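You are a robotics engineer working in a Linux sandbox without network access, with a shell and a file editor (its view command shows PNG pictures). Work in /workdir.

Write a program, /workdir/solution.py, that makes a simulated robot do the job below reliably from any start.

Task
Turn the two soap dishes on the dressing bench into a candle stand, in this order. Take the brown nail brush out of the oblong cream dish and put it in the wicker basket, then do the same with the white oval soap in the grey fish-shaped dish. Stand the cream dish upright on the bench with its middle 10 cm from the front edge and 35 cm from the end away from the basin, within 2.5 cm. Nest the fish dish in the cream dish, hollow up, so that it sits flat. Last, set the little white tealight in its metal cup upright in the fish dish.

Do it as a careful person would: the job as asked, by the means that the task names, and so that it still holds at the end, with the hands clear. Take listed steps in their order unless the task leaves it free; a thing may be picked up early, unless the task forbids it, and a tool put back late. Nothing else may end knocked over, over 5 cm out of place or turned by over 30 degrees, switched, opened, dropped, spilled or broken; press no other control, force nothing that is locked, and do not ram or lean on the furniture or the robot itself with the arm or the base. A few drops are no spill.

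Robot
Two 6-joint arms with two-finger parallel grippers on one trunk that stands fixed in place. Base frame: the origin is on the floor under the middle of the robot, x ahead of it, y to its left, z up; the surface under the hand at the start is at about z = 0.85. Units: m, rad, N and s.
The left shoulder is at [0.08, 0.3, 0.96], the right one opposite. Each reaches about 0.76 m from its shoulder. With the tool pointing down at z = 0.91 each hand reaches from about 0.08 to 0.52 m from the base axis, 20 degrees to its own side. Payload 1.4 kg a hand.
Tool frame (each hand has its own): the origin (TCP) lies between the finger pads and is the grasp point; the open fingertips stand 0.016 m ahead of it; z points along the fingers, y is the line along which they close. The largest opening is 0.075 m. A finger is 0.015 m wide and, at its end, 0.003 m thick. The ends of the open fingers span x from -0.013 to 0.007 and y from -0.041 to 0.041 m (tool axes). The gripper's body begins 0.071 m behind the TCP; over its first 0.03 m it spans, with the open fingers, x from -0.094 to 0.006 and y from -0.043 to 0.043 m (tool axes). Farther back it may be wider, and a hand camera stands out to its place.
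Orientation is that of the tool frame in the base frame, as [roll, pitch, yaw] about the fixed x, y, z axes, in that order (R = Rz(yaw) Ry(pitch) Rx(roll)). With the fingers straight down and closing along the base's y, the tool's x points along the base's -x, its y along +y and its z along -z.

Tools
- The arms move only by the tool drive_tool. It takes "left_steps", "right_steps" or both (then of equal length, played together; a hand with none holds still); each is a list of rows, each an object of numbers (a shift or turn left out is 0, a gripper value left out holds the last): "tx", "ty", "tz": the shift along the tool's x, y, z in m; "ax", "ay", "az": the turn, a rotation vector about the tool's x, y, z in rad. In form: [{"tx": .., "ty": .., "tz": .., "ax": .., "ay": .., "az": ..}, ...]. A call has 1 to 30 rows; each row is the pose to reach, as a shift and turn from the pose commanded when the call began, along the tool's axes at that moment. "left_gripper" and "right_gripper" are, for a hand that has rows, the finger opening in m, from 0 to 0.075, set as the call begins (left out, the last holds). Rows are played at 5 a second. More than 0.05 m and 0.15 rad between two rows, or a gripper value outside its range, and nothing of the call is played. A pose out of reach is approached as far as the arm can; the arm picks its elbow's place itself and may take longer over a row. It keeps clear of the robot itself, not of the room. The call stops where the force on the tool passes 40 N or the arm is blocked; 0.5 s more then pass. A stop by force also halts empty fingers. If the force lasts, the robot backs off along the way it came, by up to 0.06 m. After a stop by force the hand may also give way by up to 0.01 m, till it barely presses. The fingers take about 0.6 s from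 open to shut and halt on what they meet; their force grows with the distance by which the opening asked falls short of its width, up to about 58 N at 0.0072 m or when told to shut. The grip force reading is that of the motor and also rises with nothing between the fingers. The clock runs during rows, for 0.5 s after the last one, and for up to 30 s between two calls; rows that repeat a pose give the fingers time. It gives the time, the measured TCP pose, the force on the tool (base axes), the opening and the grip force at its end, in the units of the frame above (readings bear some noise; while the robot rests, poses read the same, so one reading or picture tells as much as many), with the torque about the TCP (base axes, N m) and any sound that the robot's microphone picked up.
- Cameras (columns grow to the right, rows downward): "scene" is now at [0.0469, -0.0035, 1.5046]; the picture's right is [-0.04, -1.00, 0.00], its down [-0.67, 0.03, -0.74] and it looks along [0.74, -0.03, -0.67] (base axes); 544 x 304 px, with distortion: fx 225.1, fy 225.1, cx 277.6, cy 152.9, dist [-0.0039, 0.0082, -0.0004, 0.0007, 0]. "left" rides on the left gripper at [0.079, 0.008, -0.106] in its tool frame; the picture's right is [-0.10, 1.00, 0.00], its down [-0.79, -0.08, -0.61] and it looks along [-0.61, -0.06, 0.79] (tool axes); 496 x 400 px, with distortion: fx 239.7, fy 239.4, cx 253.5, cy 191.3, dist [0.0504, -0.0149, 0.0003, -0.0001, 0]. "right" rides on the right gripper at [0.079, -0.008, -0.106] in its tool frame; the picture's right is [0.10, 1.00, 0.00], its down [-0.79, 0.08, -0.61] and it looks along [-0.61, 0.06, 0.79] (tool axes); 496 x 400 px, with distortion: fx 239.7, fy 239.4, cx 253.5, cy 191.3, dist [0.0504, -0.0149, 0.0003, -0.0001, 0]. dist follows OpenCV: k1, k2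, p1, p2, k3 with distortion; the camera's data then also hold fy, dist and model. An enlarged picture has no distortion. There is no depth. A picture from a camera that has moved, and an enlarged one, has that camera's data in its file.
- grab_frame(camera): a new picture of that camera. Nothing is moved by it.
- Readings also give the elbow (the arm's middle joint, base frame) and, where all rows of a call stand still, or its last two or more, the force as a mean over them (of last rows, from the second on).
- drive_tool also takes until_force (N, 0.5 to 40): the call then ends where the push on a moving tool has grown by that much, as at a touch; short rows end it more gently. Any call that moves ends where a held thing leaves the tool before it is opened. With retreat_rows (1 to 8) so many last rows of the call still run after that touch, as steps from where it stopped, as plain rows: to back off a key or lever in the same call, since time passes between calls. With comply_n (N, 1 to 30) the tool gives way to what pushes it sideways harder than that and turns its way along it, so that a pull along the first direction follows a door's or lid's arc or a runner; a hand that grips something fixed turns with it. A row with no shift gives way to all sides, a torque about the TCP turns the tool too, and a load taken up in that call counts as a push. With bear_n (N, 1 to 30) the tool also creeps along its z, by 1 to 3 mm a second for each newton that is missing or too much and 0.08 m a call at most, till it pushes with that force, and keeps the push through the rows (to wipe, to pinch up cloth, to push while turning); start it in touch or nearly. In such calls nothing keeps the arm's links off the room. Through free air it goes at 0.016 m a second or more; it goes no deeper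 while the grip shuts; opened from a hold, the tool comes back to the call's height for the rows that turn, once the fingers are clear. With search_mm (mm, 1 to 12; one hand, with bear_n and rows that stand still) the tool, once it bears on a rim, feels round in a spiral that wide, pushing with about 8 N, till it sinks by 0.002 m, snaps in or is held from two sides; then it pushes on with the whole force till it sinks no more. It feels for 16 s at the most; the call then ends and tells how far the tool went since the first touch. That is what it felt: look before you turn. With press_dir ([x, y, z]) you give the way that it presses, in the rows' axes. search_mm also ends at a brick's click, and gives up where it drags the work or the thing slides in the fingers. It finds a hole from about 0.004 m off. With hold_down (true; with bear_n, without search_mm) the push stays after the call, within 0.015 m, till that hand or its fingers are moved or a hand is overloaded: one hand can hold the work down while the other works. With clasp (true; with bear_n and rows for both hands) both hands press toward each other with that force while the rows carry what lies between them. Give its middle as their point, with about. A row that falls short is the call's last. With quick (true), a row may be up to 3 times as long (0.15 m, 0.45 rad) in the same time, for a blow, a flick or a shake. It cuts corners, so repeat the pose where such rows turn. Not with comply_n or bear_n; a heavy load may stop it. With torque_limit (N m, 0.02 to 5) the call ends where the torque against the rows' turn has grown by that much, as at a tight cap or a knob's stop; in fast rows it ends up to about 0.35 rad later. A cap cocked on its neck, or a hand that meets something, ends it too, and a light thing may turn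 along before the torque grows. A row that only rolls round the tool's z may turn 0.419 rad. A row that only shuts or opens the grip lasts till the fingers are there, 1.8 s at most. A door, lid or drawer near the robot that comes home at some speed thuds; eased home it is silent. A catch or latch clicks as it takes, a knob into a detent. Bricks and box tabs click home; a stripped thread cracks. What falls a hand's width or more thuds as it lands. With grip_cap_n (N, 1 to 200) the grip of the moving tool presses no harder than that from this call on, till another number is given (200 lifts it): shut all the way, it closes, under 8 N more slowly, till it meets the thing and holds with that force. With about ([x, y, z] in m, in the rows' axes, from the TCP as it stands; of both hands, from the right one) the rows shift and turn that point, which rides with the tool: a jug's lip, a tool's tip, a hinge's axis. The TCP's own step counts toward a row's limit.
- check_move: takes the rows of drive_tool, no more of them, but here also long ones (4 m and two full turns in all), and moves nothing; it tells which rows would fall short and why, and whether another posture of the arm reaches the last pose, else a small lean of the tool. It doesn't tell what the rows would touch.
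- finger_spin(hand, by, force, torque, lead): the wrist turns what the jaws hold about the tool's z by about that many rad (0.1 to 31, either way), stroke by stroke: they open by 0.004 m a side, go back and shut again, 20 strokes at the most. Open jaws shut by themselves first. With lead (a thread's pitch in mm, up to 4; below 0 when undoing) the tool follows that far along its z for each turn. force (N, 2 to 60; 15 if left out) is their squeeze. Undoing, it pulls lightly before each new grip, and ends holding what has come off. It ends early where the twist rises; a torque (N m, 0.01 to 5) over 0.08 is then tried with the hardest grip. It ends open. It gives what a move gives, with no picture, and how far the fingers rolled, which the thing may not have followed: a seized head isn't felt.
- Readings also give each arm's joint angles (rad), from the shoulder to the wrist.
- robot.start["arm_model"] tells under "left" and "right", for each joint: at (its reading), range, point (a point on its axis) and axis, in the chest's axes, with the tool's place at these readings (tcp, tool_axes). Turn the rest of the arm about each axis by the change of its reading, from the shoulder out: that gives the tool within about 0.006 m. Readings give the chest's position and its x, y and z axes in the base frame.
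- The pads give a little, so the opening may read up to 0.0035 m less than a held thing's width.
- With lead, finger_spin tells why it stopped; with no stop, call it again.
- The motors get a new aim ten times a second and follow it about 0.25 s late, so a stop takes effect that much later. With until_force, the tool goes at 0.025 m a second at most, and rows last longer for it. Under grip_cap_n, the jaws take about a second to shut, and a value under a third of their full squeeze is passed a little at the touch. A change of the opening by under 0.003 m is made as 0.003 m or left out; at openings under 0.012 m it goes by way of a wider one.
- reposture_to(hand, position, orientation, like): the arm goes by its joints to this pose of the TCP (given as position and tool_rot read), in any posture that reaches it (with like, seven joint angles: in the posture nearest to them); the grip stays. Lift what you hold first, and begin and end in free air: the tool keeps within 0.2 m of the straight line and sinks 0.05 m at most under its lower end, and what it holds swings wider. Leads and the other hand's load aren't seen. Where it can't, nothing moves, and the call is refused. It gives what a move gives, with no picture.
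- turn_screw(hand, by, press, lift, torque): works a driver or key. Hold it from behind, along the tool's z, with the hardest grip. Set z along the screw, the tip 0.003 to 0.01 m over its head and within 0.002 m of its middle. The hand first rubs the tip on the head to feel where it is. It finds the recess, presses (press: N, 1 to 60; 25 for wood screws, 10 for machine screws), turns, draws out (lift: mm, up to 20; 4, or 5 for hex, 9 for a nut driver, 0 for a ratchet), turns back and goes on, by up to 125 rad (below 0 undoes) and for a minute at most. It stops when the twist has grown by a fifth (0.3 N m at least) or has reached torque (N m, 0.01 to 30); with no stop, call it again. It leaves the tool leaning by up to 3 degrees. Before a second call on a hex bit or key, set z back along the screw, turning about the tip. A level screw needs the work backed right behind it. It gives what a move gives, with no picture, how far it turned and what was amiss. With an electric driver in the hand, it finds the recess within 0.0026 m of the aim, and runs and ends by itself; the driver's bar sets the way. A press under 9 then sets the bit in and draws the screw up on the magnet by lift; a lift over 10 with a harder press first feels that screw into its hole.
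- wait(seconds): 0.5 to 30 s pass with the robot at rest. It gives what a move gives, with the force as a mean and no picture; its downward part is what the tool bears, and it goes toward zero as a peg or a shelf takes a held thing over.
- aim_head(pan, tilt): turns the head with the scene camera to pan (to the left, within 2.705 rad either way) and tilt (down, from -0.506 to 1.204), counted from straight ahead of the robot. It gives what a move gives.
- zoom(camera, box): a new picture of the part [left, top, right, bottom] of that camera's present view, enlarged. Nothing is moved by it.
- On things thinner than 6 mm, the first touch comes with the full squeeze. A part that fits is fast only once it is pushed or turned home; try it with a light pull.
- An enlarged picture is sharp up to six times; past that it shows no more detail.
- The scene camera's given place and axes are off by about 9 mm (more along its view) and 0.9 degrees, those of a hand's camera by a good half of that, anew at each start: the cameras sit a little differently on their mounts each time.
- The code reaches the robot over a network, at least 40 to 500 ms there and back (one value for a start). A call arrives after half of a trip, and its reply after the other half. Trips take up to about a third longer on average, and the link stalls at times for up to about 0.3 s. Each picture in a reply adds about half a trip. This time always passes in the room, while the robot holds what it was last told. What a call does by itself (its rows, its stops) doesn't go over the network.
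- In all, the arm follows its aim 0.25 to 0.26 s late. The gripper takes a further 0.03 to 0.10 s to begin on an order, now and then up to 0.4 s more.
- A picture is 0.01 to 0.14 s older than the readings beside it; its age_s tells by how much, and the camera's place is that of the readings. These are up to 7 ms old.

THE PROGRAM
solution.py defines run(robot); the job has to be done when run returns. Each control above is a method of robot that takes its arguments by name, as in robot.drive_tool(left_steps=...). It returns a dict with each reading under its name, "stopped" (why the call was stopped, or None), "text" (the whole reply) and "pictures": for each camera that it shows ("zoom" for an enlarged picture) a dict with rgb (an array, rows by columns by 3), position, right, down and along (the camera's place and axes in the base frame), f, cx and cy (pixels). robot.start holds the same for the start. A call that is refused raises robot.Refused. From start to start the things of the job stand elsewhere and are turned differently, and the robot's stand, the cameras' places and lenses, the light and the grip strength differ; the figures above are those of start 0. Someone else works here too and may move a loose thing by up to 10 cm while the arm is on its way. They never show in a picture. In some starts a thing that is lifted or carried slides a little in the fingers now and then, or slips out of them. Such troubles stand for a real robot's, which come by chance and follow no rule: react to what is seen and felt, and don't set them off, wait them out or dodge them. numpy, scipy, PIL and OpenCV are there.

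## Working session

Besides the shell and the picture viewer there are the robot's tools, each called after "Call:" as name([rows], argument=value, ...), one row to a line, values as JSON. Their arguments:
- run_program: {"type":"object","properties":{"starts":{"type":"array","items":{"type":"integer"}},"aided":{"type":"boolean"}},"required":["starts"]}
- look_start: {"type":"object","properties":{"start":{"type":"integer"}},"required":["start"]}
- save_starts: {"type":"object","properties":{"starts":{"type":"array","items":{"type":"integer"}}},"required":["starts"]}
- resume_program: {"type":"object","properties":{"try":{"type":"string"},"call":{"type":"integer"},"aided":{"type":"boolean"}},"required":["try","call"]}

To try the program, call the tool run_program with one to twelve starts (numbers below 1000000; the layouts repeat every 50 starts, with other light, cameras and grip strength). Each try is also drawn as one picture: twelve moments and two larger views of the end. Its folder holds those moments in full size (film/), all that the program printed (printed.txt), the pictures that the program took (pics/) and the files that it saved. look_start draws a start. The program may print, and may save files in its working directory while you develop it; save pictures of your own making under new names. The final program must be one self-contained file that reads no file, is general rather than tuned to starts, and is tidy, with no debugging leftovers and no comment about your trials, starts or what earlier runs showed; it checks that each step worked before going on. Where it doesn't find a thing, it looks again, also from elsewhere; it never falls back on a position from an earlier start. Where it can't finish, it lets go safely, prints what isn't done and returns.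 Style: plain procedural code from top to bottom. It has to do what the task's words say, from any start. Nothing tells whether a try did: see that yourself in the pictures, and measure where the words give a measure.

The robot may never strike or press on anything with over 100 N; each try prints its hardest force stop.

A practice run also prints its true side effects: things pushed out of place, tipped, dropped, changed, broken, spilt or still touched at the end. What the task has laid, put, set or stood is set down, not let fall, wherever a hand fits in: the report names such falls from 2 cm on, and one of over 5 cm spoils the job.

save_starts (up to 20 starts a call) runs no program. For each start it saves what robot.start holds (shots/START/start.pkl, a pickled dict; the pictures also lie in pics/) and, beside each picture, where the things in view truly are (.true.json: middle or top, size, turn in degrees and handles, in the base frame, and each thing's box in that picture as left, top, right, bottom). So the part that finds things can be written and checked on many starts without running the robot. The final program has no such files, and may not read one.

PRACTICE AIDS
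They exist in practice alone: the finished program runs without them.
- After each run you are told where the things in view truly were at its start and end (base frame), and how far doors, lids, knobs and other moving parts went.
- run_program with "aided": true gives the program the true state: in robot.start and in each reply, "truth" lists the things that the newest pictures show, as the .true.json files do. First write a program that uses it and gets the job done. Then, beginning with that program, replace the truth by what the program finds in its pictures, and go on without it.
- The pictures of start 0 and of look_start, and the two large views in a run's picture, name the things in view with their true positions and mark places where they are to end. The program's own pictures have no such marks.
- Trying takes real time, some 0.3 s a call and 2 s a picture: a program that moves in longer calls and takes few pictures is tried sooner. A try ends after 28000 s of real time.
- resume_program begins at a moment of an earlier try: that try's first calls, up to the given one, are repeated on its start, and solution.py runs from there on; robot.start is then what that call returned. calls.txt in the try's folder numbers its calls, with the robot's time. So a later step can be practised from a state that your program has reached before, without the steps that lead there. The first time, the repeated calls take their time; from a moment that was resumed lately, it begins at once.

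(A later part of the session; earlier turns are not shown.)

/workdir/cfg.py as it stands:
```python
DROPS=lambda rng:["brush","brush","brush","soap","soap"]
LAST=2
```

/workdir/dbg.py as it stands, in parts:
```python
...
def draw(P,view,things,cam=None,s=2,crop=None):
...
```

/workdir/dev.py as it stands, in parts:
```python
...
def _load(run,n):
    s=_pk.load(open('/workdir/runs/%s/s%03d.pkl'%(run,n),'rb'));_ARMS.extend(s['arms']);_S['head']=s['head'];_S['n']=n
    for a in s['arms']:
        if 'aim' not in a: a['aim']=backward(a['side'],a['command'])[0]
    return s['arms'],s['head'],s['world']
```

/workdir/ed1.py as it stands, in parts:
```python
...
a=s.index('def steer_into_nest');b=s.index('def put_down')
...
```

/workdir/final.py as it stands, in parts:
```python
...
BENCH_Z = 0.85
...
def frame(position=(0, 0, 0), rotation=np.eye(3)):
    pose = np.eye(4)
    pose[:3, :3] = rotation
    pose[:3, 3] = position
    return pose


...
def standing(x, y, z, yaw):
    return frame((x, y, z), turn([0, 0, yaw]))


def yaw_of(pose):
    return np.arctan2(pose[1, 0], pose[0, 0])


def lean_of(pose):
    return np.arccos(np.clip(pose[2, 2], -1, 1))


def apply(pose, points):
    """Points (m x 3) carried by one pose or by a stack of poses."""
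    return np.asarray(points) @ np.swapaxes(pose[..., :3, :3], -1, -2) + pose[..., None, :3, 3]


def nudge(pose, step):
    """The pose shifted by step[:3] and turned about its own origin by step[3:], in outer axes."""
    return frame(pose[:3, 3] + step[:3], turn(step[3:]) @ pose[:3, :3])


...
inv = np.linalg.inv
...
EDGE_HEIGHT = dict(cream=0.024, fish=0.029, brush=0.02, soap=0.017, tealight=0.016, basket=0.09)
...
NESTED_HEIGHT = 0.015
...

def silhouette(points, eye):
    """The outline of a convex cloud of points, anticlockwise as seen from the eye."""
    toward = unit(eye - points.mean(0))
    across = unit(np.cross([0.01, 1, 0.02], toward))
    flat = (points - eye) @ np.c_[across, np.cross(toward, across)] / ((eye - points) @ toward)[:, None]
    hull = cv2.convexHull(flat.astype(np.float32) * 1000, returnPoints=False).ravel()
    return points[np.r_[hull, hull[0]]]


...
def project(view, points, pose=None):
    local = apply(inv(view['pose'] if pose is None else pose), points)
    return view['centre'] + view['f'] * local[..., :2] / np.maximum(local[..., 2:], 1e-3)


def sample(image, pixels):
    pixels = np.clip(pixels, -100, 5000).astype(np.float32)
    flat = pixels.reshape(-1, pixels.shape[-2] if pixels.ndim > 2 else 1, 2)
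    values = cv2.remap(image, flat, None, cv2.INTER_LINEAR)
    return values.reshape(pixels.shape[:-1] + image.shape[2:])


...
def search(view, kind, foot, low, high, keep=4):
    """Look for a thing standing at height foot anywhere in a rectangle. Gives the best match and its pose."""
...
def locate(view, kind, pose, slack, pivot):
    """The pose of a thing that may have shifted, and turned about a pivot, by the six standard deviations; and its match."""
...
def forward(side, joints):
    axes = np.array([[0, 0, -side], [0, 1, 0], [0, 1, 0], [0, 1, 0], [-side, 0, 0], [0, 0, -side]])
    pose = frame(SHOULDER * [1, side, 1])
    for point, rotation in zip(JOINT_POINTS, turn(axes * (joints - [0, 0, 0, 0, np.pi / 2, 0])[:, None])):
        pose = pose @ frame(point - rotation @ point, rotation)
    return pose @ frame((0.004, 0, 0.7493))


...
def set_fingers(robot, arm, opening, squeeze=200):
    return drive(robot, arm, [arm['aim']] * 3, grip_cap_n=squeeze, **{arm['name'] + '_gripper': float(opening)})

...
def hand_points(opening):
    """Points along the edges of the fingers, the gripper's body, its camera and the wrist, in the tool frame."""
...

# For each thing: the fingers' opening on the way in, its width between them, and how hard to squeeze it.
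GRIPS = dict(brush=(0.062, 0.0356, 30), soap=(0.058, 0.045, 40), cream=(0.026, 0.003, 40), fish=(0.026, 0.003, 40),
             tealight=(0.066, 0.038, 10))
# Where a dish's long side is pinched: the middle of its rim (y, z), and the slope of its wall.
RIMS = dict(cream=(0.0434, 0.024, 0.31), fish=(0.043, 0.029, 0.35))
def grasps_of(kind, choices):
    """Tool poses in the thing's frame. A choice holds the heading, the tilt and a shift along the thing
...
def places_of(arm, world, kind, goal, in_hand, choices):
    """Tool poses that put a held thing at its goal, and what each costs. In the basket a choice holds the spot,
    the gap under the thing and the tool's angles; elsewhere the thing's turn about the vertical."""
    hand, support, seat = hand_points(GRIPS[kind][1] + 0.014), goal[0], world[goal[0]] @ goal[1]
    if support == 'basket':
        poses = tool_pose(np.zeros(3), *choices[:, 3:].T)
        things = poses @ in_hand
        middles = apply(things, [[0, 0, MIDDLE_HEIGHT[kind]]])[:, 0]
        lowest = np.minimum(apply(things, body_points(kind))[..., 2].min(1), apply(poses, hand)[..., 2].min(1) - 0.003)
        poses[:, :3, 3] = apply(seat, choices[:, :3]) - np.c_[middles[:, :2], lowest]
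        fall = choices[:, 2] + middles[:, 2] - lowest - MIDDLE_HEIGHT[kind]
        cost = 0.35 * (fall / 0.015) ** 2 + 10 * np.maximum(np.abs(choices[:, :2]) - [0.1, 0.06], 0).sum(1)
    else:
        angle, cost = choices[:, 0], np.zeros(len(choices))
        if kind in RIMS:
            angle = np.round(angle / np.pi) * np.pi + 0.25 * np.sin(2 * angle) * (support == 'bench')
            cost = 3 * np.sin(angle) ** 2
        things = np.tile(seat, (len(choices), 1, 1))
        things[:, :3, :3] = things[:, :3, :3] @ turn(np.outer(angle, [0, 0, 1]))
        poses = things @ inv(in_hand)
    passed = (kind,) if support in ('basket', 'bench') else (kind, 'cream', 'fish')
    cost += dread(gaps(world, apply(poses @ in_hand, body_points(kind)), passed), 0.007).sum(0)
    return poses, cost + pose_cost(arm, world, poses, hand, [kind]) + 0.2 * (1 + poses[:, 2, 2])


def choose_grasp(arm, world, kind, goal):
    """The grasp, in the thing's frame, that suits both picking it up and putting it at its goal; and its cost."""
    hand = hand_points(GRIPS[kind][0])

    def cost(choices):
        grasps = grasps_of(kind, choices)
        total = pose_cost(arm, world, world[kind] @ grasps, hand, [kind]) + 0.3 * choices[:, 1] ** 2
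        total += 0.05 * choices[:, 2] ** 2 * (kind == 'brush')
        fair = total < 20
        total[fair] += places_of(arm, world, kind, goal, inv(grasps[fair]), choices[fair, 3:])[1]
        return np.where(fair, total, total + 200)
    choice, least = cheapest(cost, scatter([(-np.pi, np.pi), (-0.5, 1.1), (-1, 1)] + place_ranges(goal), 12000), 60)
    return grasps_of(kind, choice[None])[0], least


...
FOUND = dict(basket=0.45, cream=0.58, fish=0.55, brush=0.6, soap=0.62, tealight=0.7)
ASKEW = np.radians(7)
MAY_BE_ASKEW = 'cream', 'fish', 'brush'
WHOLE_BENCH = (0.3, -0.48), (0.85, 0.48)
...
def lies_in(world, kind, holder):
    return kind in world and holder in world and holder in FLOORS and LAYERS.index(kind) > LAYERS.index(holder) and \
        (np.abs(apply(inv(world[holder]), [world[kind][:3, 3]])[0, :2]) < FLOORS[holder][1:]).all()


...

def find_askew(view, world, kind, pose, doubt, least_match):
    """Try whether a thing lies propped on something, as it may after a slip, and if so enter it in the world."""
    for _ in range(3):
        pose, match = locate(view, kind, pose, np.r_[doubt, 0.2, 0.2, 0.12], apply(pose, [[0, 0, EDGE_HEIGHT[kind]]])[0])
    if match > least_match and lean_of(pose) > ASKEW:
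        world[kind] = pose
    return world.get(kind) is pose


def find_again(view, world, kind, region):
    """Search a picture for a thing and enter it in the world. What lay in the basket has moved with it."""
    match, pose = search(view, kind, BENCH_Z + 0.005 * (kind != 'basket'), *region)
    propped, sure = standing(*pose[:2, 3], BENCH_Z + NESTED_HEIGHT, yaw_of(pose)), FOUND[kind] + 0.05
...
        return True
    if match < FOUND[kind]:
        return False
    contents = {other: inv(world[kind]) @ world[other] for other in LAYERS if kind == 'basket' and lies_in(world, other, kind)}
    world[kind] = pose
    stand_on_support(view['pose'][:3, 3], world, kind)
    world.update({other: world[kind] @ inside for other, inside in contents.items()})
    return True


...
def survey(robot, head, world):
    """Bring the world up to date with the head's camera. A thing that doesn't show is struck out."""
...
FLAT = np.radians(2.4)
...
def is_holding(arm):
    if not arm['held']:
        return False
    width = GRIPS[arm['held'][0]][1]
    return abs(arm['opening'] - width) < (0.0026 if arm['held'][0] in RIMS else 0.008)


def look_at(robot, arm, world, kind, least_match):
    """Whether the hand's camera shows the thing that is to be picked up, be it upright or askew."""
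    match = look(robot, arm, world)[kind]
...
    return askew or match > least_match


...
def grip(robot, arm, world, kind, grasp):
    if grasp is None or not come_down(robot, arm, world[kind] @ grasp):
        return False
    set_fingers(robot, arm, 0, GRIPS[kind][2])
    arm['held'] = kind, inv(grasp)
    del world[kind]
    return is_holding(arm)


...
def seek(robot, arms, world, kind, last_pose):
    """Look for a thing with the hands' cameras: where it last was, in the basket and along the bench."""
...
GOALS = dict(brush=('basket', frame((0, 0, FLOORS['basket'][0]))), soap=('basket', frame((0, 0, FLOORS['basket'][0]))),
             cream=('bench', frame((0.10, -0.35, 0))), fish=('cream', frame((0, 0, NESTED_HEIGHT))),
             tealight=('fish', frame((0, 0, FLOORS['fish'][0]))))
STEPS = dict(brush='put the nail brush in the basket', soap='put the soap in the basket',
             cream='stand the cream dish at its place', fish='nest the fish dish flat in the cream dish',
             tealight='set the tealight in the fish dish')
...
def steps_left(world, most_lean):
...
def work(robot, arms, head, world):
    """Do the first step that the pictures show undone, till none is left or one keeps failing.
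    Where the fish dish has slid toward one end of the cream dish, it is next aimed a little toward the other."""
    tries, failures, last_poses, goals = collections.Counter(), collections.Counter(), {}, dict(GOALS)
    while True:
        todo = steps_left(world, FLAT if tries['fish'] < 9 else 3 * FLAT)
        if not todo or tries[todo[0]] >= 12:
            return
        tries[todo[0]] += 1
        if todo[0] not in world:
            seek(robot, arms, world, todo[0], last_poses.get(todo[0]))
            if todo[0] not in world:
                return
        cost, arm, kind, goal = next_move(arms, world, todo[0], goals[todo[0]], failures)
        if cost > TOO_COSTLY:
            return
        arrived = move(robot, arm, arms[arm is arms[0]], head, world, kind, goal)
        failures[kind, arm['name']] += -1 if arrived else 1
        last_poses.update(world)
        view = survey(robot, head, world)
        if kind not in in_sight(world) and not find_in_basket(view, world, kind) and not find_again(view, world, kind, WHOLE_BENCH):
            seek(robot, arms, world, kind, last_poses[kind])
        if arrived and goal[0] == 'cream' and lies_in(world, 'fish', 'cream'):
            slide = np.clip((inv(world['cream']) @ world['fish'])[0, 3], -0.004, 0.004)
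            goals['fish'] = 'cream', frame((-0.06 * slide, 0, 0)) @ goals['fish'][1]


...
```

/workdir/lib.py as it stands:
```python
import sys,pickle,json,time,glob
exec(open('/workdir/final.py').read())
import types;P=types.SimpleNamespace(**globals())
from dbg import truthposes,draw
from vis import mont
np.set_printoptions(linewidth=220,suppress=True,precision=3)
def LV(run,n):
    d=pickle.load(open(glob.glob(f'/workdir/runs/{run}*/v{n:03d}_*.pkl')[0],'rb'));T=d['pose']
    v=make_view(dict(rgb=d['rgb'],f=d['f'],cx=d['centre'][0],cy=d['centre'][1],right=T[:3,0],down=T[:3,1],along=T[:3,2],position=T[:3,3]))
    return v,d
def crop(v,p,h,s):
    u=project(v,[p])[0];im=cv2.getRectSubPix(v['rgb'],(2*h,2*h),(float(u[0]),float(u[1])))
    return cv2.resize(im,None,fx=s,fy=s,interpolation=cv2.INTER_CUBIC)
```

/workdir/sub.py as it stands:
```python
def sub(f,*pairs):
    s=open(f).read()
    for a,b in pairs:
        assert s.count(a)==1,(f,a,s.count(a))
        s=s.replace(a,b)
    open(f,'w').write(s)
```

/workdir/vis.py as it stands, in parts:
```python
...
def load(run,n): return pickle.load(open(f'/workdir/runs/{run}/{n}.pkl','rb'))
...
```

View /workdir/o.png

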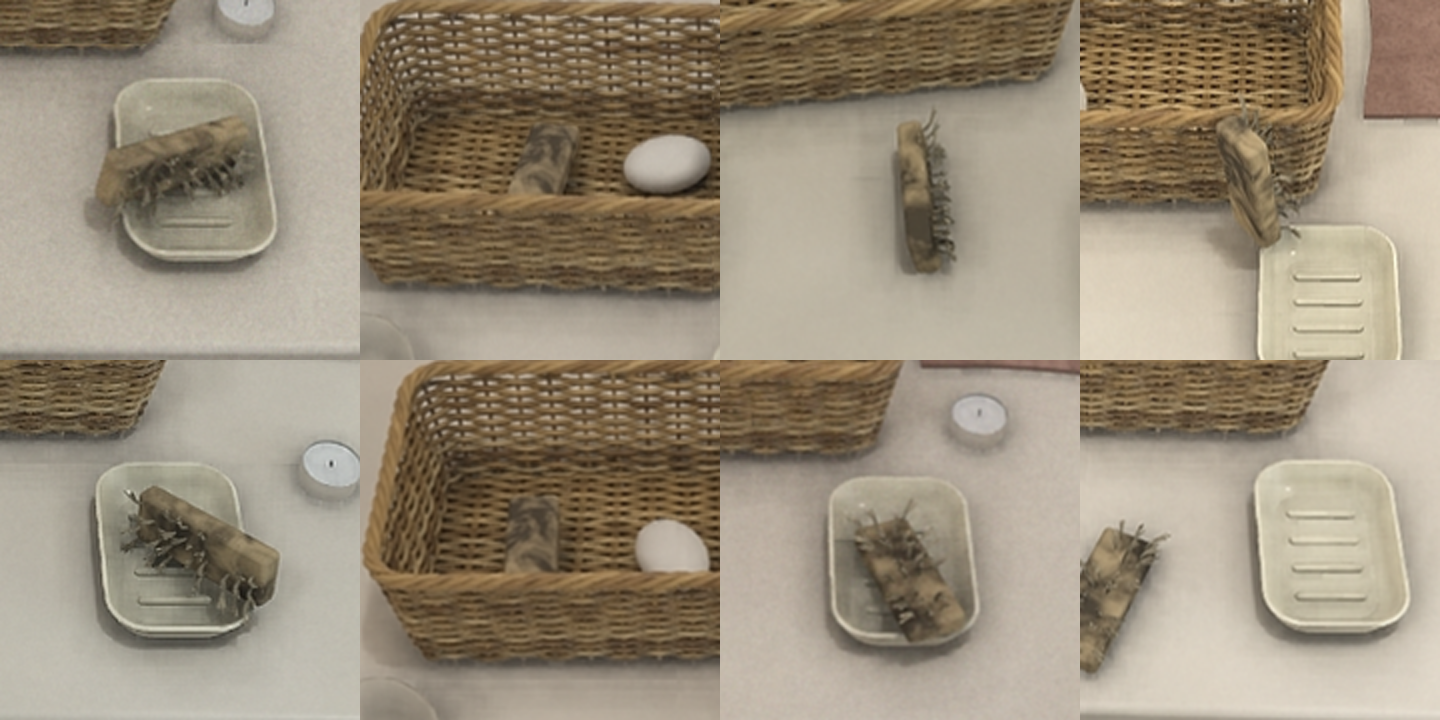

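```bash
cd /workdir; export OMP_NUM_THREADS=1 OPENBLAS_NUM_THREADS=1; cat > t43.py <<'E'
from lib import *
import re
for run in sorted(glob.glob('runs/0[234]*')):
    try: L=open(run+'/log.txt').read();D=pickle.load(open(run+'/drives.pkl','rb'))
    except Exception: continue
    for m in re.finditer(r'\[(\d+) \S+\] !! drive_tool stopped in row (\d+).*left the tool',L):
        n=int(m[1]);i=[j for j,d in enumerate(D) if d['n']==n]
        if not i: continue
        i=i[0];d=D[i];j=i
        while j>0 and (D[j-1]['held'] or D[j-1]['name']!=d['name']): j-=1
        s=1 if d['name']=='left' else -1
        try: a,b=forward(s,D[j]['q0'])[:3,3],forward(s,d['q'])[:3,3]
        except Exception as e: continue
        print(run[5:],d['held'],'row',m[2],'of',len(d['cmd']),'rise %.0f'%(1000*(b[2]-a[2])),'across %.0f'%(1000*np.linalg.norm((b-a)[:2])))
E
python3 t43.py
```

```text
021_start101 fish row 6 of 12 rise 91 across 51
022_start155 soap row 18 of 19 rise 134 across 238
022_start155 cream row 11 of 11 rise 42 across 138
027_start330 cream row 5 of 10 rise 42 across 66
027_start344 brush row 6 of 19 rise 108 across 1
027_start344 cream row 5 of 13 rise 101 across 7
028_start323 cream row 10 of 13 rise 93 across 113
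029_start323 fish row 4 of 17 rise 85 across 8
029_start330 fish row 4 of 15 rise 84 across 1
031_start323 fish row 4 of 11 rise 39 across 140
031_start330 cream row 7 of 10 rise 43 across 102
033_start330 brush row 6 of 19 rise 129 across 3
033_start330 None row 1 of 3 rise -3 across 3
033_start330 fish row 5 of 5 rise 47 across 6
035_start330 fish row 5 of 6 rise 29 across 2
036_start405 soap row 10 of 19 rise 138 across 79
036_start405 fish row 8 of 11 rise 64 across 106
037_start426 soap row 6 of 18 rise 128 across 2
037_start426 tealight row 6 of 17 rise 106 across 21
037_start438 brush row 6 of 21 rise 127 across 2
040_start512 tealight row 6 of 25 rise 125 across 2
```

```bash
cd /workdir; export OMP_NUM_THREADS=1 OPENBLAS_NUM_THREADS=1; cat > t44.py <<'E'
from lib import *
def tr(d,name='worn nail brush'):
    t=[t for t in d['truth'] or [] if t['name']==name and 'centre' in t]
    return t[0] if t else None
BL=np.array([0,0,0.019])
def show(T):
    r=Rotation.from_matrix(T[:3,:3]).as_euler('xyz',degrees=True)
    return '%s %s'%(np.round(apply(T,[BL])[0]*1000),np.round(r,0))
ims=[]
for run,ns in (('041_start623',range(31,130)),('041_start637',range(87,113)),('041_start640',range(31,47)),('041_start642',range(35,60)),('041_start643',range(96,131)),('041_start630',range(89,118))):
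    cnt=0
    for f in sorted(glob.glob(f'runs/{run}/v*.pkl')):
        n=int(f.split('/v')[1][:3])
        if n not in ns or cnt>=4: continue
        v,d=LV(run,n);t=tr(d)
        if not t: continue
        if 'head' not in f: v['free'][14:150,16:-16]=1
        elif cnt: continue
        c=np.array(t['centre']);u=project(v,[c])[0]
        if sample(v['free'],u[None])[0]<0.99: continue
        cnt+=1
        m,p=search(v,'brush',BENCH_Z+0.005,*(WHOLE_BENCH if 'head' in f else c[:2]+[[-0.12],[0.12]]))
        print(run,f.split('/')[-1][:-4],'true',t['centre'],t['yaw'],t['tilt'],'| flat %.2f'%m,show(p))
        best=[]
        for roll in np.radians([0,45,90,135]):
            pose=standing(*p[:2,3],BENCH_Z+0.01,yaw_of(p))@nudge(frame(BL),[0,0,0,roll,0,0])@frame(-BL)
            for _ in range(3): pose,mm=locate(v,'brush',pose,[0.01,0.01,0.004,0.2,0.2,0.2],apply(pose,[BL])[0])
            print('      %.2f'%mm,show(pose),end='');best.append((mm,pose))
        print()
        ims.append(cv2.resize(draw(P,v,[('brush',max(best,key=lambda b:b[0])[1])],s=2,crop=(c,75)),(300,300)))
while len(ims)%6: ims.append(ims[0]*0)
cv2.imwrite('o.png',np.vstack([np.hstack(ims[i:i+6]) for i in range(0,len(ims),6)])[...,::-1])
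E
python3 t44.py
```

```text
041_start623 v031_head true [0.397, -0.118, 0.888] 116.0 96 | flat 0.46 [ 422. -126.  868.] [  0.  -0. 108.]
      0.58 [ 421. -124.  875.] [ 24.  -7. 112.]      0.58 [ 420. -124.  876.] [ 24.  -7. 113.]      0.77 [ 415. -116.  880.] [ 98. -14. 116.]      0.77 [ 414. -116.  881.] [ 98. -14. 116.]
041_start623 v033_right true [0.397, -0.118, 0.888] 116.0 96 | flat 0.49 [ 416. -111.  878.] [ -0.   0. 104.]
      0.55 [ 410. -114.  887.] [  6.   2. 102.]      0.58 [ 430. -111.  879.] [44.  7. 97.]      0.71 [ 410. -114.  886.] [ 95. -13. 115.]      0.57 [ 419. -109.  874.] [137. -10. 113.]
041_start623 v053_left true [0.397, -0.118, 0.888] 116.0 96 | flat 0.43 [ 414. -127.  867.] [ -0.  -0. 114.]
      0.56 [ 428. -152.  860.] [-13. -14. 117.]      0.76 [ 425. -137.  884.] [ 74. -31. 119.]      0.68 [ 410. -116.  886.] [100. -11. 115.]      0.67 [ 411. -117.  884.] [100. -10. 115.]
041_start623 v063_right true [0.397, -0.118, 0.888] 116.0 96 | flat 0.51 [ 415. -111.  881.] [ -0.  -0. 104.]
      0.64 [ 419. -108.  876.] [ -4.  -9. 112.]      0.58 [ 425. -110.  886.] [ 45.   1. 102.]      0.71 [ 410. -114.  887.] [ 94. -12. 115.]      0.63 [ 419. -108.  875.] [143.  -8. 112.]
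041_start637 v087_head true [0.494, 0.009, 0.87] 5.0 100 | flat 0.30 [474.  -7. 873.] [-0. -0. -1.]
      0.74 [482.  -2. 868.] [-84. -28.   7.]      0.88 [476.  -2. 877.] [76.  1.  4.]      0.88 [475.  -2. 879.] [76.  2.  4.]      0.88 [474.  -2. 881.] [77.  2.  4.]
041_start637 v089_right true [0.494, 0.009, 0.87] 5.0 100 | flat 0.58 [486.  -2. 872.] [-0. -0.  4.]
      0.60 [485.  -6. 876.] [-4. -2.  2.]      0.82 [482.  -1. 869.] [81.  0.  5.]      0.82 [482.  -2. 870.] [82.  1.  5.]      0.59 [484.   3. 877.] [146.   9.  15.]
041_start637 v093_right true [0.494, 0.009, 0.87] 5.0 100 | flat 0.54 [466. -20. 886.] [0. 0. 5.]
      0.60 [471.  -7. 875.] [11.  4. 10.]      0.80 [483.   3. 867.] [83. -1.  4.]      0.80 [483.   2. 868.] [84. -0.  4.]      0.55 [472. -21. 872.] [140.  16.  24.]
041_start637 v098_right true [0.494, 0.009, 0.87] 5.0 100 | flat 0.31 [486.   5. 868.] [-0. -0. 17.]
      0.60 [485.   7. 878.] [-23.   6.  16.]      0.77 [483.   1. 869.] [83. -1.  4.]      0.77 [483.   1. 869.] [83. -1.  4.]      0.60 [484.   4. 880.] [157.   7.  18.]
041_start640 v031_head true [0.445, -0.143, 0.887] 44.0 100 | flat 0.51 [ 455. -163.  867.] [ 0. -0. 55.]
      0.76 [ 450. -162.  874.] [  5. -27.  74.]      0.70 [ 454. -163.  869.] [  8. -20.  68.]      0.83 [ 448. -160.  878.] [99. 14. 44.]      0.83 [ 447. -160.  879.] [99. 14. 44.]
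041_start640 v034_right true [0.445, -0.143, 0.887] 44.0 100 | flat 0.36 [ 446. -160.  881.] [ 0. -0. 36.]
      0.61 [ 439. -155.  882.] [-50. -11.  32.]      0.69 [ 440. -156.  883.] [96. 13. 42.]      0.70 [ 441. -157.  886.] [96. 14. 42.]      0.61 [ 439. -155.  882.] [130. -11.  32.]
041_start640 v046_right true [0.445, -0.143, 0.887] 44.0 100 | flat 0.35 [ 449. -158.  877.] [ 0. -0. 38.]
      0.38 [ 448. -158.  877.] [14.  3. 39.]      0.65 [ 441. -158.  885.] [96. 12. 42.]      0.65 [ 441. -158.  886.] [96. 13. 42.]      0.60 [ 439. -156.  880.] [132. -27.  26.]
041_start642 v035_head true [0.491, -0.08, 0.88] 21.0 167 | flat 0.61 [465. -88. 867.] [ 0. -0. 27.]
      0.86 [467. -84. 873.] [ 9. 13. 21.]      0.87 [467. -84. 873.] [ 9. 13. 21.]      0.66 [456. -86. 879.] [118.  13.  21.]      0.75 [462. -84. 878.] [158.  13.  21.]
041_start642 v037_right true [0.491, -0.08, 0.88] 21.0 167 | flat 0.47 [460. -87. 871.] [ 0.  0. 24.]
      0.69 [465. -84. 875.] [ 6. 12. 21.]      0.69 [465. -84. 875.] [ 6. 12. 22.]      0.58 [462. -72. 875.] [81. 26. 18.]      0.69 [465. -84. 875.] [-174.   12.   21.]
041_start642 v041_right true [0.491, -0.08, 0.88] 21.0 167 | flat 0.36 [ 471. -108.  882.] [  0.  -0. 179.]
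      0.44 [ 465. -108.  882.] [ 13.  -8. 180.]      0.43 [ 470. -109.  877.] [ 37.  -6. 180.]      0.41 [ 489. -116.  885.] [100.  -4. 179.]      0.47 [ 480. -108.  882.] [152.  -5. 180.]
041_start642 v055_right true [0.491, -0.08, 0.88] 21.0 168 | flat 0.43 [473. -81. 875.] [ 0.  0. 19.]
      0.74 [466. -83. 874.] [ 3. 10. 20.]      0.72 [467. -82. 873.] [ 5. 10. 20.]      0.53 [451. -92. 885.] [95. 27. 33.]      0.73 [466. -83. 874.] [-177.   10.   20.]
041_start643 v096_head true [0.422, 0.011, 0.863] 157.0 180 | flat 0.86 [425.  -3. 856.] [ -0.  -0. 155.]
      0.89 [415.  -3. 872.] [-12.  -5. 157.]      0.78 [417.  -3. 870.] [ 21.  -2. 156.]      0.77 [411.  -3. 879.] [125. -15. 159.]      0.88 [414.  -3. 874.] [168.  -6. 157.]
041_start643 v099_right true [0.422, 0.011, 0.863] 157.0 180 | flat 0.85 [421.  -4. 861.] [ -0.   0. 155.]
      0.85 [421.  -5. 860.] [  6.   3. 155.]      0.78 [420.  -2. 878.] [ 48.   6. 155.]      0.80 [419.  -4. 875.] [137.   9. 155.]      0.79 [419.  -3. 881.] [134.   6. 155.]
041_start643 v103_right true [0.422, 0.011, 0.863] 157.0 180 | flat 0.80 [422.  -3. 858.] [ -0.   0. 156.]
      0.81 [422.  -3. 858.] [  5.   1. 156.]      0.63 [425.  -1. 872.] [ 56.   1. 156.]      0.51 [424. -10. 879.] [111. -10. 153.]      0.58 [425.  -3. 875.] [138.   3. 156.]
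041_start630 v089_head true [0.561, 0.012, 0.885] -177.0 27 | flat 0.00 [ 742. -427.  874.] [ -0.  -0. 175.]
      0.79 [ 741. -423.  875.] [-21.   1. 175.]      0.74 [ 750. -425.  873.] [ 82.  -8. 170.]      0.74 [ 751. -422.  879.] [  83.   13. -178.]      0.79 [ 738. -421.  878.] [158.   2. 176.]
041_start630 v093_left true [0.561, 0.012, 0.885] -177.0 27 | flat 0.00 [590.  13. 880.] [ 0. -0. 27.]
      0.79 [565.   9. 887.] [-20.  24.   1.]      0.53 [596.  19. 878.] [ 41. -28.  26.]      0.54 [593.  17. 878.] [91.  7.  9.]      0.79 [565.   9. 887.] [160.  24.   1.]
041_start630 v101_left true [0.561, 0.012, 0.885] -177.0 27 | flat 0.44 [570.  -8. 881.] [-0.  0. 39.]
      0.78 [560. -13. 879.] [-32.  18.   8.]      0.78 [562.  -0. 885.] [81. 20.  4.]      0.78 [563.  -1. 884.] [81. 21.  3.]      0.78 [571.  -7. 877.] [128.  20.   5.]
041_start630 v107_left true [0.561, 0.012, 0.885] -177.0 27 | flat 0.47 [570.   9. 892.] [-0. -0.  1.]
      0.75 [567.  10. 885.] [-17.  22.   4.]      0.67 [575.  11. 881.] [28. 21.  4.]      0.51 [565.  10. 885.] [39. 16.  3.]      0.74 [567.  10. 885.] [163.  21.   3.]
```

View /workdir/o.png

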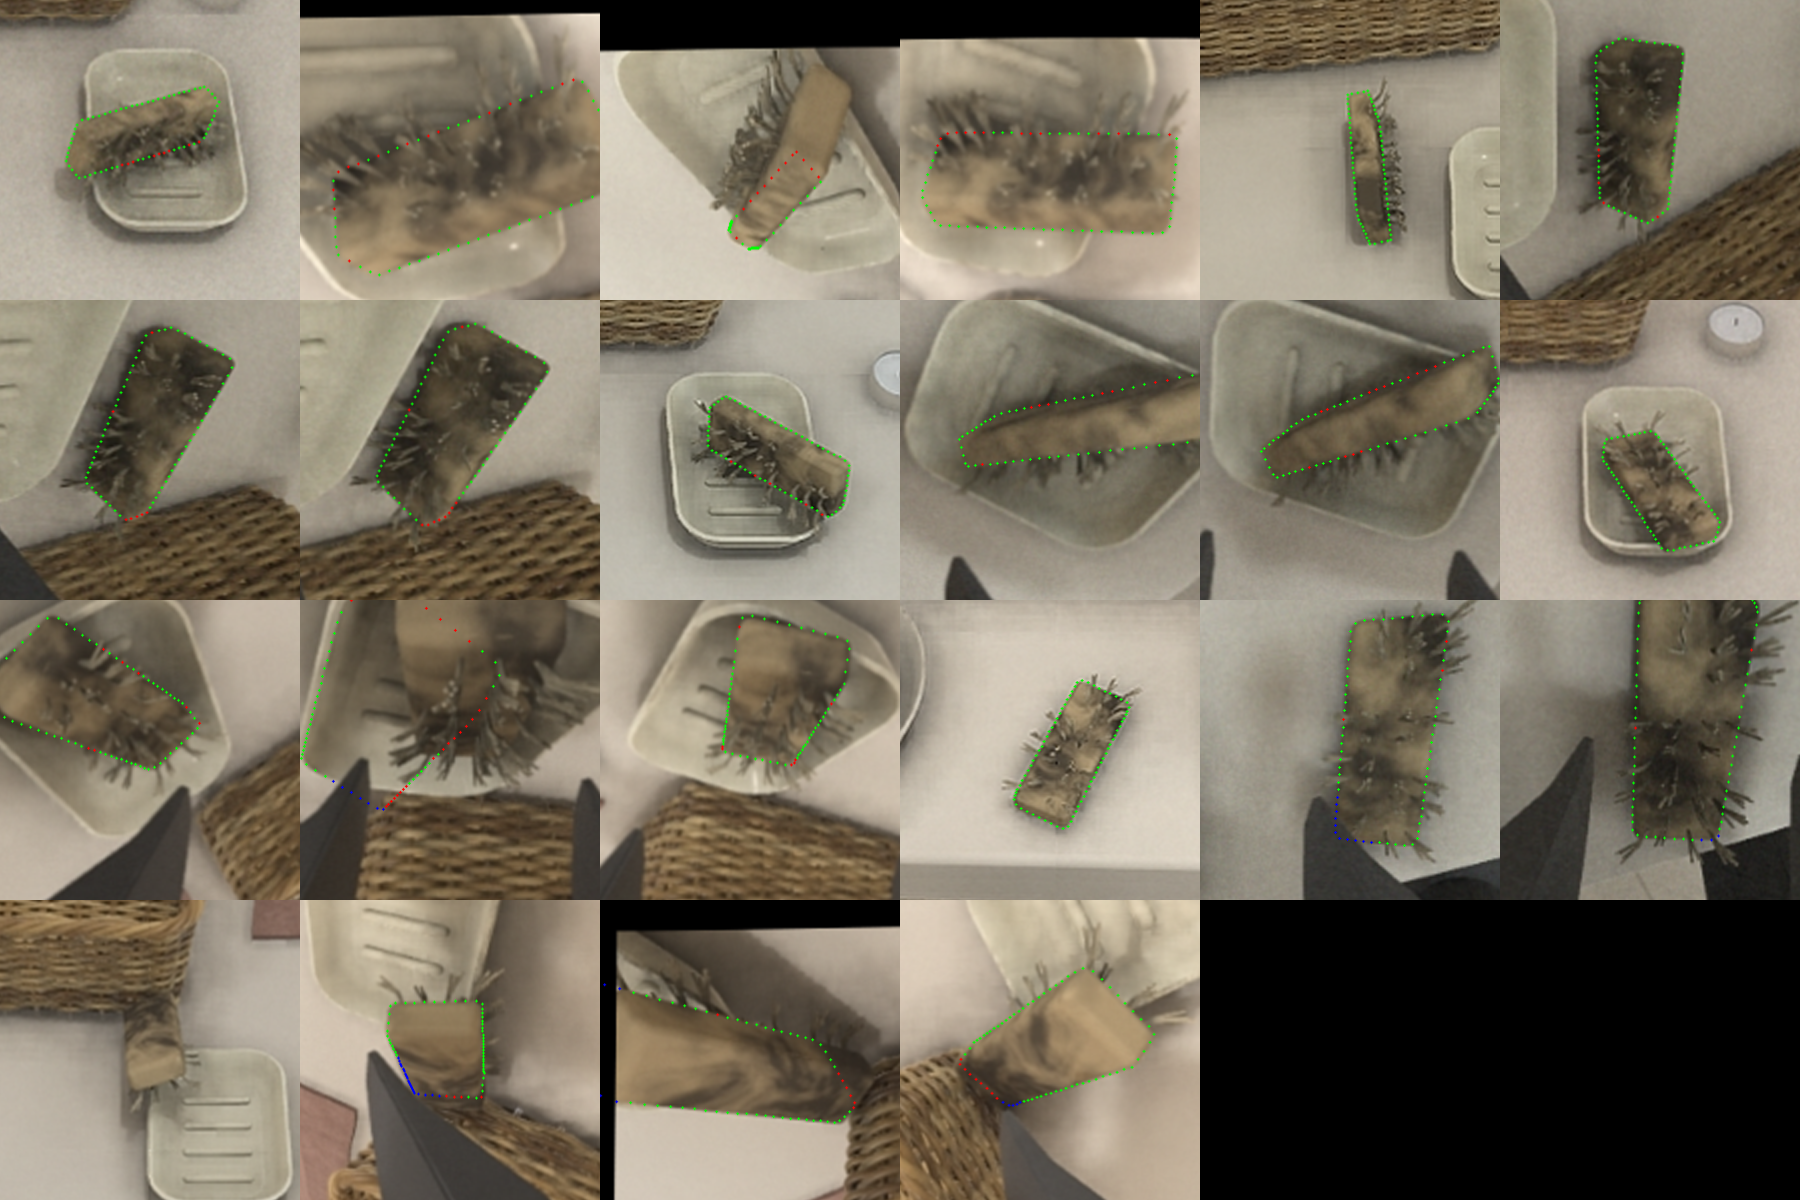

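```bash
cd /workdir; export OMP_NUM_THREADS=1 OPENBLAS_NUM_THREADS=1; cat > ed4.py <<'E'
from sub import sub
sub('p1.py',
('''def silhouette(points, eye):''','''def quarter_rolls(kind):
    """The turns that leave a thing looking much the same: for the brush, those about the length of its block."""
    block = frame((0, 0, 0.019))
    return [nudge(block, [0, 0, 0, k * np.pi / 2, 0, 0]) @ inv(block) for k in range(4 if kind == 'brush' else 1)]


def silhouette(points, eye):'''))
sub('p3.py',
('''# For each thing: the fingers' opening on the way in, its width between them, and how hard to squeeze it.
GRIPS = dict(brush=(0.062, 0.0356, 30), soap=(0.058, 0.045, 40), cream=(0.026, 0.003, 40), fish=(0.026, 0.003, 40),
             tealight=(0.066, 0.038, 10))
''','''# For each thing: the fingers' opening on the way in, its width between them, how far that may be off,
# and how hard to squeeze it.
GRIPS = dict(brush=(0.062, 0.0345, 0.0115, 30), soap=(0.058, 0.045, 0.008, 40), cream=(0.026, 0.003, 0.0026, 40),
             fish=(0.026, 0.003, 0.0026, 40), tealight=(0.066, 0.038, 0.008, 10))
'''),
('''    hand = hand_points(GRIPS[kind][0])

    def cost(choices):
        grasps = grasps_of(kind, choices)
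''','''    hand = hand_points(GRIPS[kind][0])
    upright = min(quarter_rolls(kind), key=lambda roll: lean_of(world[kind] @ roll))

    def cost(choices):
        grasps = upright @ grasps_of(kind, choices)
'''),
("return grasps_of(kind, choice[None])[0], least","return upright @ grasps_of(kind, choice[None])[0], least"),
("hand_points(GRIPS[kind][1] + 0.014)","hand_points(GRIPS[kind][1] + 0.015)"))
sub('p4.py',
('''def find_askew(view, world, kind, pose, doubt, least_match):
    """Try whether a thing lies propped on something, as it may after a slip, and if so enter it in the world."""
    for _ in range(3):
        pose, match = locate(view, kind, pose, np.r_[doubt, 0.2, 0.2, 0.12], apply(pose, [[0, 0, EDGE_HEIGHT[kind]]])[0])
    if match > least_match and lean_of(pose) > ASKEW:
        world[kind] = pose
    return world.get(kind) is pose
''','''def find_askew(view, world, kind, near, doubt, match):
    """Try whether a thing matches clearly better when it lies propped up or tumbled over, as it may after a slip;
    and if so, enter it in the world that way."""
    rolls, found = quarter_rolls(kind), []
    for roll in rolls[:2] if kind in MAY_BE_ASKEW else ():
        pose = near @ roll
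        for _ in range(3):
            pose, better = locate(view, kind, pose, np.r_[doubt, 0.2, 0.2, 0.15], apply(pose, [[0, 0, EDGE_HEIGHT[kind]]])[0])
        if better > max(match + 0.1, FOUND[kind]):
            found.append((better, min((pose @ half for half in rolls[::2]), key=lean_of)))
    if found:
        world[kind] = max(found, key=lambda hit: hit[0])[1]
    return bool(found)
'''),
('''    propped, sure = standing(*pose[:2, 3], BENCH_Z + NESTED_HEIGHT, yaw_of(pose)), FOUND[kind] + 0.05
    if kind in MAY_BE_ASKEW and 0.2 < match < sure and find_askew(view, world, kind, propped, [0.01, 0.01, 0.001], sure):
        return True
''','''    propped = standing(*pose[:2, 3], BENCH_Z + NESTED_HEIGHT, yaw_of(pose))
    if 0.2 < match < FOUND[kind] + 0.05 and find_askew(view, world, kind, propped, [0.01, 0.01, 0.002], match):
        return True
'''),
('''    askew = kind in MAY_BE_ASKEW and find_askew(arm['view'], world, kind, world[kind], [0.003] * 3, max(match, FOUND[kind]))
    return askew or match > least_match
''','''    return match < FOUND[kind] + 0.05 and find_askew(arm['view'], world, kind, world[kind], [0.004] * 3, match) or match > least_match
'''),
('''    if not arm['held']:
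        return False
    width = GRIPS[arm['held'][0]][1]
    return abs(arm['opening'] - width) < (0.0026 if arm['held'][0] in RIMS else 0.008)
''','''    if not arm['held']:
        return False
    _, width, tolerance, _ = GRIPS[arm['held'][0]]
    return abs(arm['opening'] - width) < tolerance
'''),
("set_fingers(robot, arm, 0, GRIPS[kind][2])","set_fingers(robot, arm, 0, GRIPS[kind][3])"),
('''            seek(robot, arms, world, kind, last_poses[kind])
''','''            seek(robot, arms, world, kind, last_poses[kind])
        if not arrived and lies_in(world, kind, 'basket'):
            print('Not done as asked, since it slipped and fell in:', STEPS[kind])
'''))
E
python3 ed4.py; grep -n "GRIPS" p?.py | cut -c1-140; sh mk.sh; cat > e7.py <<'E'
def _run0(robot):
    robot.start=_pk.load(open('/workdir/shots/%d/start.pkl'%(int(RUN[-3:])%50),'rb'))
    arms,head,world=_load(RUN,N)
    robot.start['pictures']['scene'].update({k:v for k,v in _js.load(open('/workdir/runs/%s/pics/000_scene.json'%RUN)).items() if k in('f','cx','cy')})
    for k in list(GOALS)[1:]: del GOALS[k]
    world.pop('brush',None);survey(robot,head,world)
    work(robot,arms,head,world)
    print(steps_left(world,FLAT))
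E
cat runs/041_start623/pics/000_scene.json; printf 'RUN="041_start623";N=31\n' > cfg.py; cat final.py dev.py cfg.py e7.py > solution.py
```

```text
p3.py:106:GRIPS = dict(brush=(0.062, 0.0345, 0.0115, 30), soap=(0.058, 0.045, 0.008, 40), cream=(0.026, 0.003, 0.0026, 40),
p3.py:137:    hand, support, seat = hand_points(GRIPS[kind][1] + 0.015), goal[0], world[goal[0]] @ goal[1]
p3.py:161:    hand = hand_points(GRIPS[kind][0])
p4.py:302:    _, width, tolerance, _ = GRIPS[arm['held'][0]]
p4.py:324:        set_fingers(robot, arm, GRIPS[kind][0])
p4.py:335:    set_fingers(robot, arm, 0, GRIPS[kind][3])
{"position": [0.0386, 0.0006, 1.4915], "right": [0.0065, -1.0, 0.0], "down": [-0.7724, -0.005, -0.6351], "along": [0.635, 0.0041, -0.7725], "f": 234.4, "cx": 277.6, "cy": 152.9, "fy": 234.4, "dist": [-0.0039, 0.0082, -0.0004, 0.0007, 0], "model": "radial", "age_s": 0.03}
```

Call:
resume_program(try="041_start623", call=31, aided=true)

```text
start 623: the program ran to its end; ended at 142 s after 36 calls; force stops 0; side effects: none; picture: runs/042_start623/film.png
truly, at the start (base frame, m): worn nail brush middle [0.41, -0.13, 0.876], turned 180.0 degrees; guest basket top [0.6, 0.01, 0.858], turned -90.0 degrees; guest soap middle [0.41, 0.15, 0.871], turned -180.0 degrees; soap dish middle [0.41, -0.13, 0.862], turned 180.0 degrees; fish soap dish middle [0.399, 0.15, 0.865], turned 180.0 degrees; soap dish top [0.41, -0.13, 0.86], turned 180.0 degrees; tealight middle [0.538, -0.18, 0.858], turned -8.0 degrees; spa dish top [0.41, 0.15, 0.854], turned 180.0 degrees; bench top left drawer middle [0.524, 0.121, 0.634], slid to 0.0 (shut 0.0, open 0.43); face cloth middle [0.739, -0.316, 0.853], its own corners [[0.897, -0.161, 0.853], [0.595, -0.158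, 0.853], [0.587, -0.462, 0.853], [0.889, -0.464, 0.853]], 100% lying open; guest basket middle [0.6, 0.01, 0.9], turned -90.0 degrees; comb middle [0.69, -0.54, 0.852], turned 174.0 degrees; linen cupboard left door middle [0.334, -0.255, 0.449], turned to 0.0 degrees (shut 0.0, open 100.0); towel warmer door middle [0.427, 0.729, 0.999], turned to 0.0 degrees (shut 0.0, open 110.0); hairbrush middle [0.7, -0.641, 0.87], turned -168.0 degrees
truly, at the end (base frame, m): worn nail brush middle [0.666, 0.029, 0.878], turned -87.0 degrees; guest basket top [0.6, 0.01, 0.858], turned -90.0 degrees; guest soap middle [0.41, 0.15, 0.871], turned -180.0 degrees; soap dish middle [0.409, -0.131, 0.862], turned -180.0 degrees; dressing bench top top [0.69, -0.41, 0.85], turned -180.0 degrees; fish soap dish middle [0.399, 0.15, 0.865], turned 180.0 degrees; soap dish top [0.409, -0.131, 0.86], turned -180.0 degrees; tealight middle [0.538, -0.18, 0.858], turned -8.0 degrees; spa dish top [0.41, 0.15, 0.854], turned 180.0 degrees; towel warmer switch middle [0.428, 0.58, 0.834], turned to -7.0 degrees (shut -7.0, open 7.0); towel warmer door middle [0.427, 0.729, 0.999], turned to 0.0 degrees (shut 0.0, open 110.0)
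truly, parts that move: bench top left drawer slides from 0 (shut) to 430 (open) mm: 0 at the start, 0 to 0 on the way, 0 at the end; linen cupboard left door turns from 0 (shut) to 100 (open) degrees: 0 at the start, 0 to 0 on the way, 0 at the end; towel warmer door turns from 0 (shut) to 110 (open) degrees: 0 at the start, 0 to 0 on the way, 0 at the end; towel warmer switch turns from -7 (shut) to 7 (open) degrees: -7 at the start, -7 to -7 on the way, -7 at the end
[]
```

```bash
cd /workdir; printf 'DROPS=lambda rng:["brush","brush","brush"]\nLAST=1\n' > cfg.py; cat final.py dev.py cfg.py chaos.py > solution.py; cat > cb.sh <<'E'
for r in runs/$1*; do echo "== $r"; grep -E "CHAOS|PICK|ASKEW|SEEK|MOVE|\]     (cre|bas)|left the|Trace|Error" $r/log.txt | sed -E "s/\] .*(${2:-bru} \[[^|]*).*/] \1/; s/ [0-9]+\/[0-9]+\]/]/; s/!! CHAOS //; s/ True//" | cut -c1-60 | head -${3:-24} | tr '\n' ';'; echo; done
E
```

```text
(no output)
```

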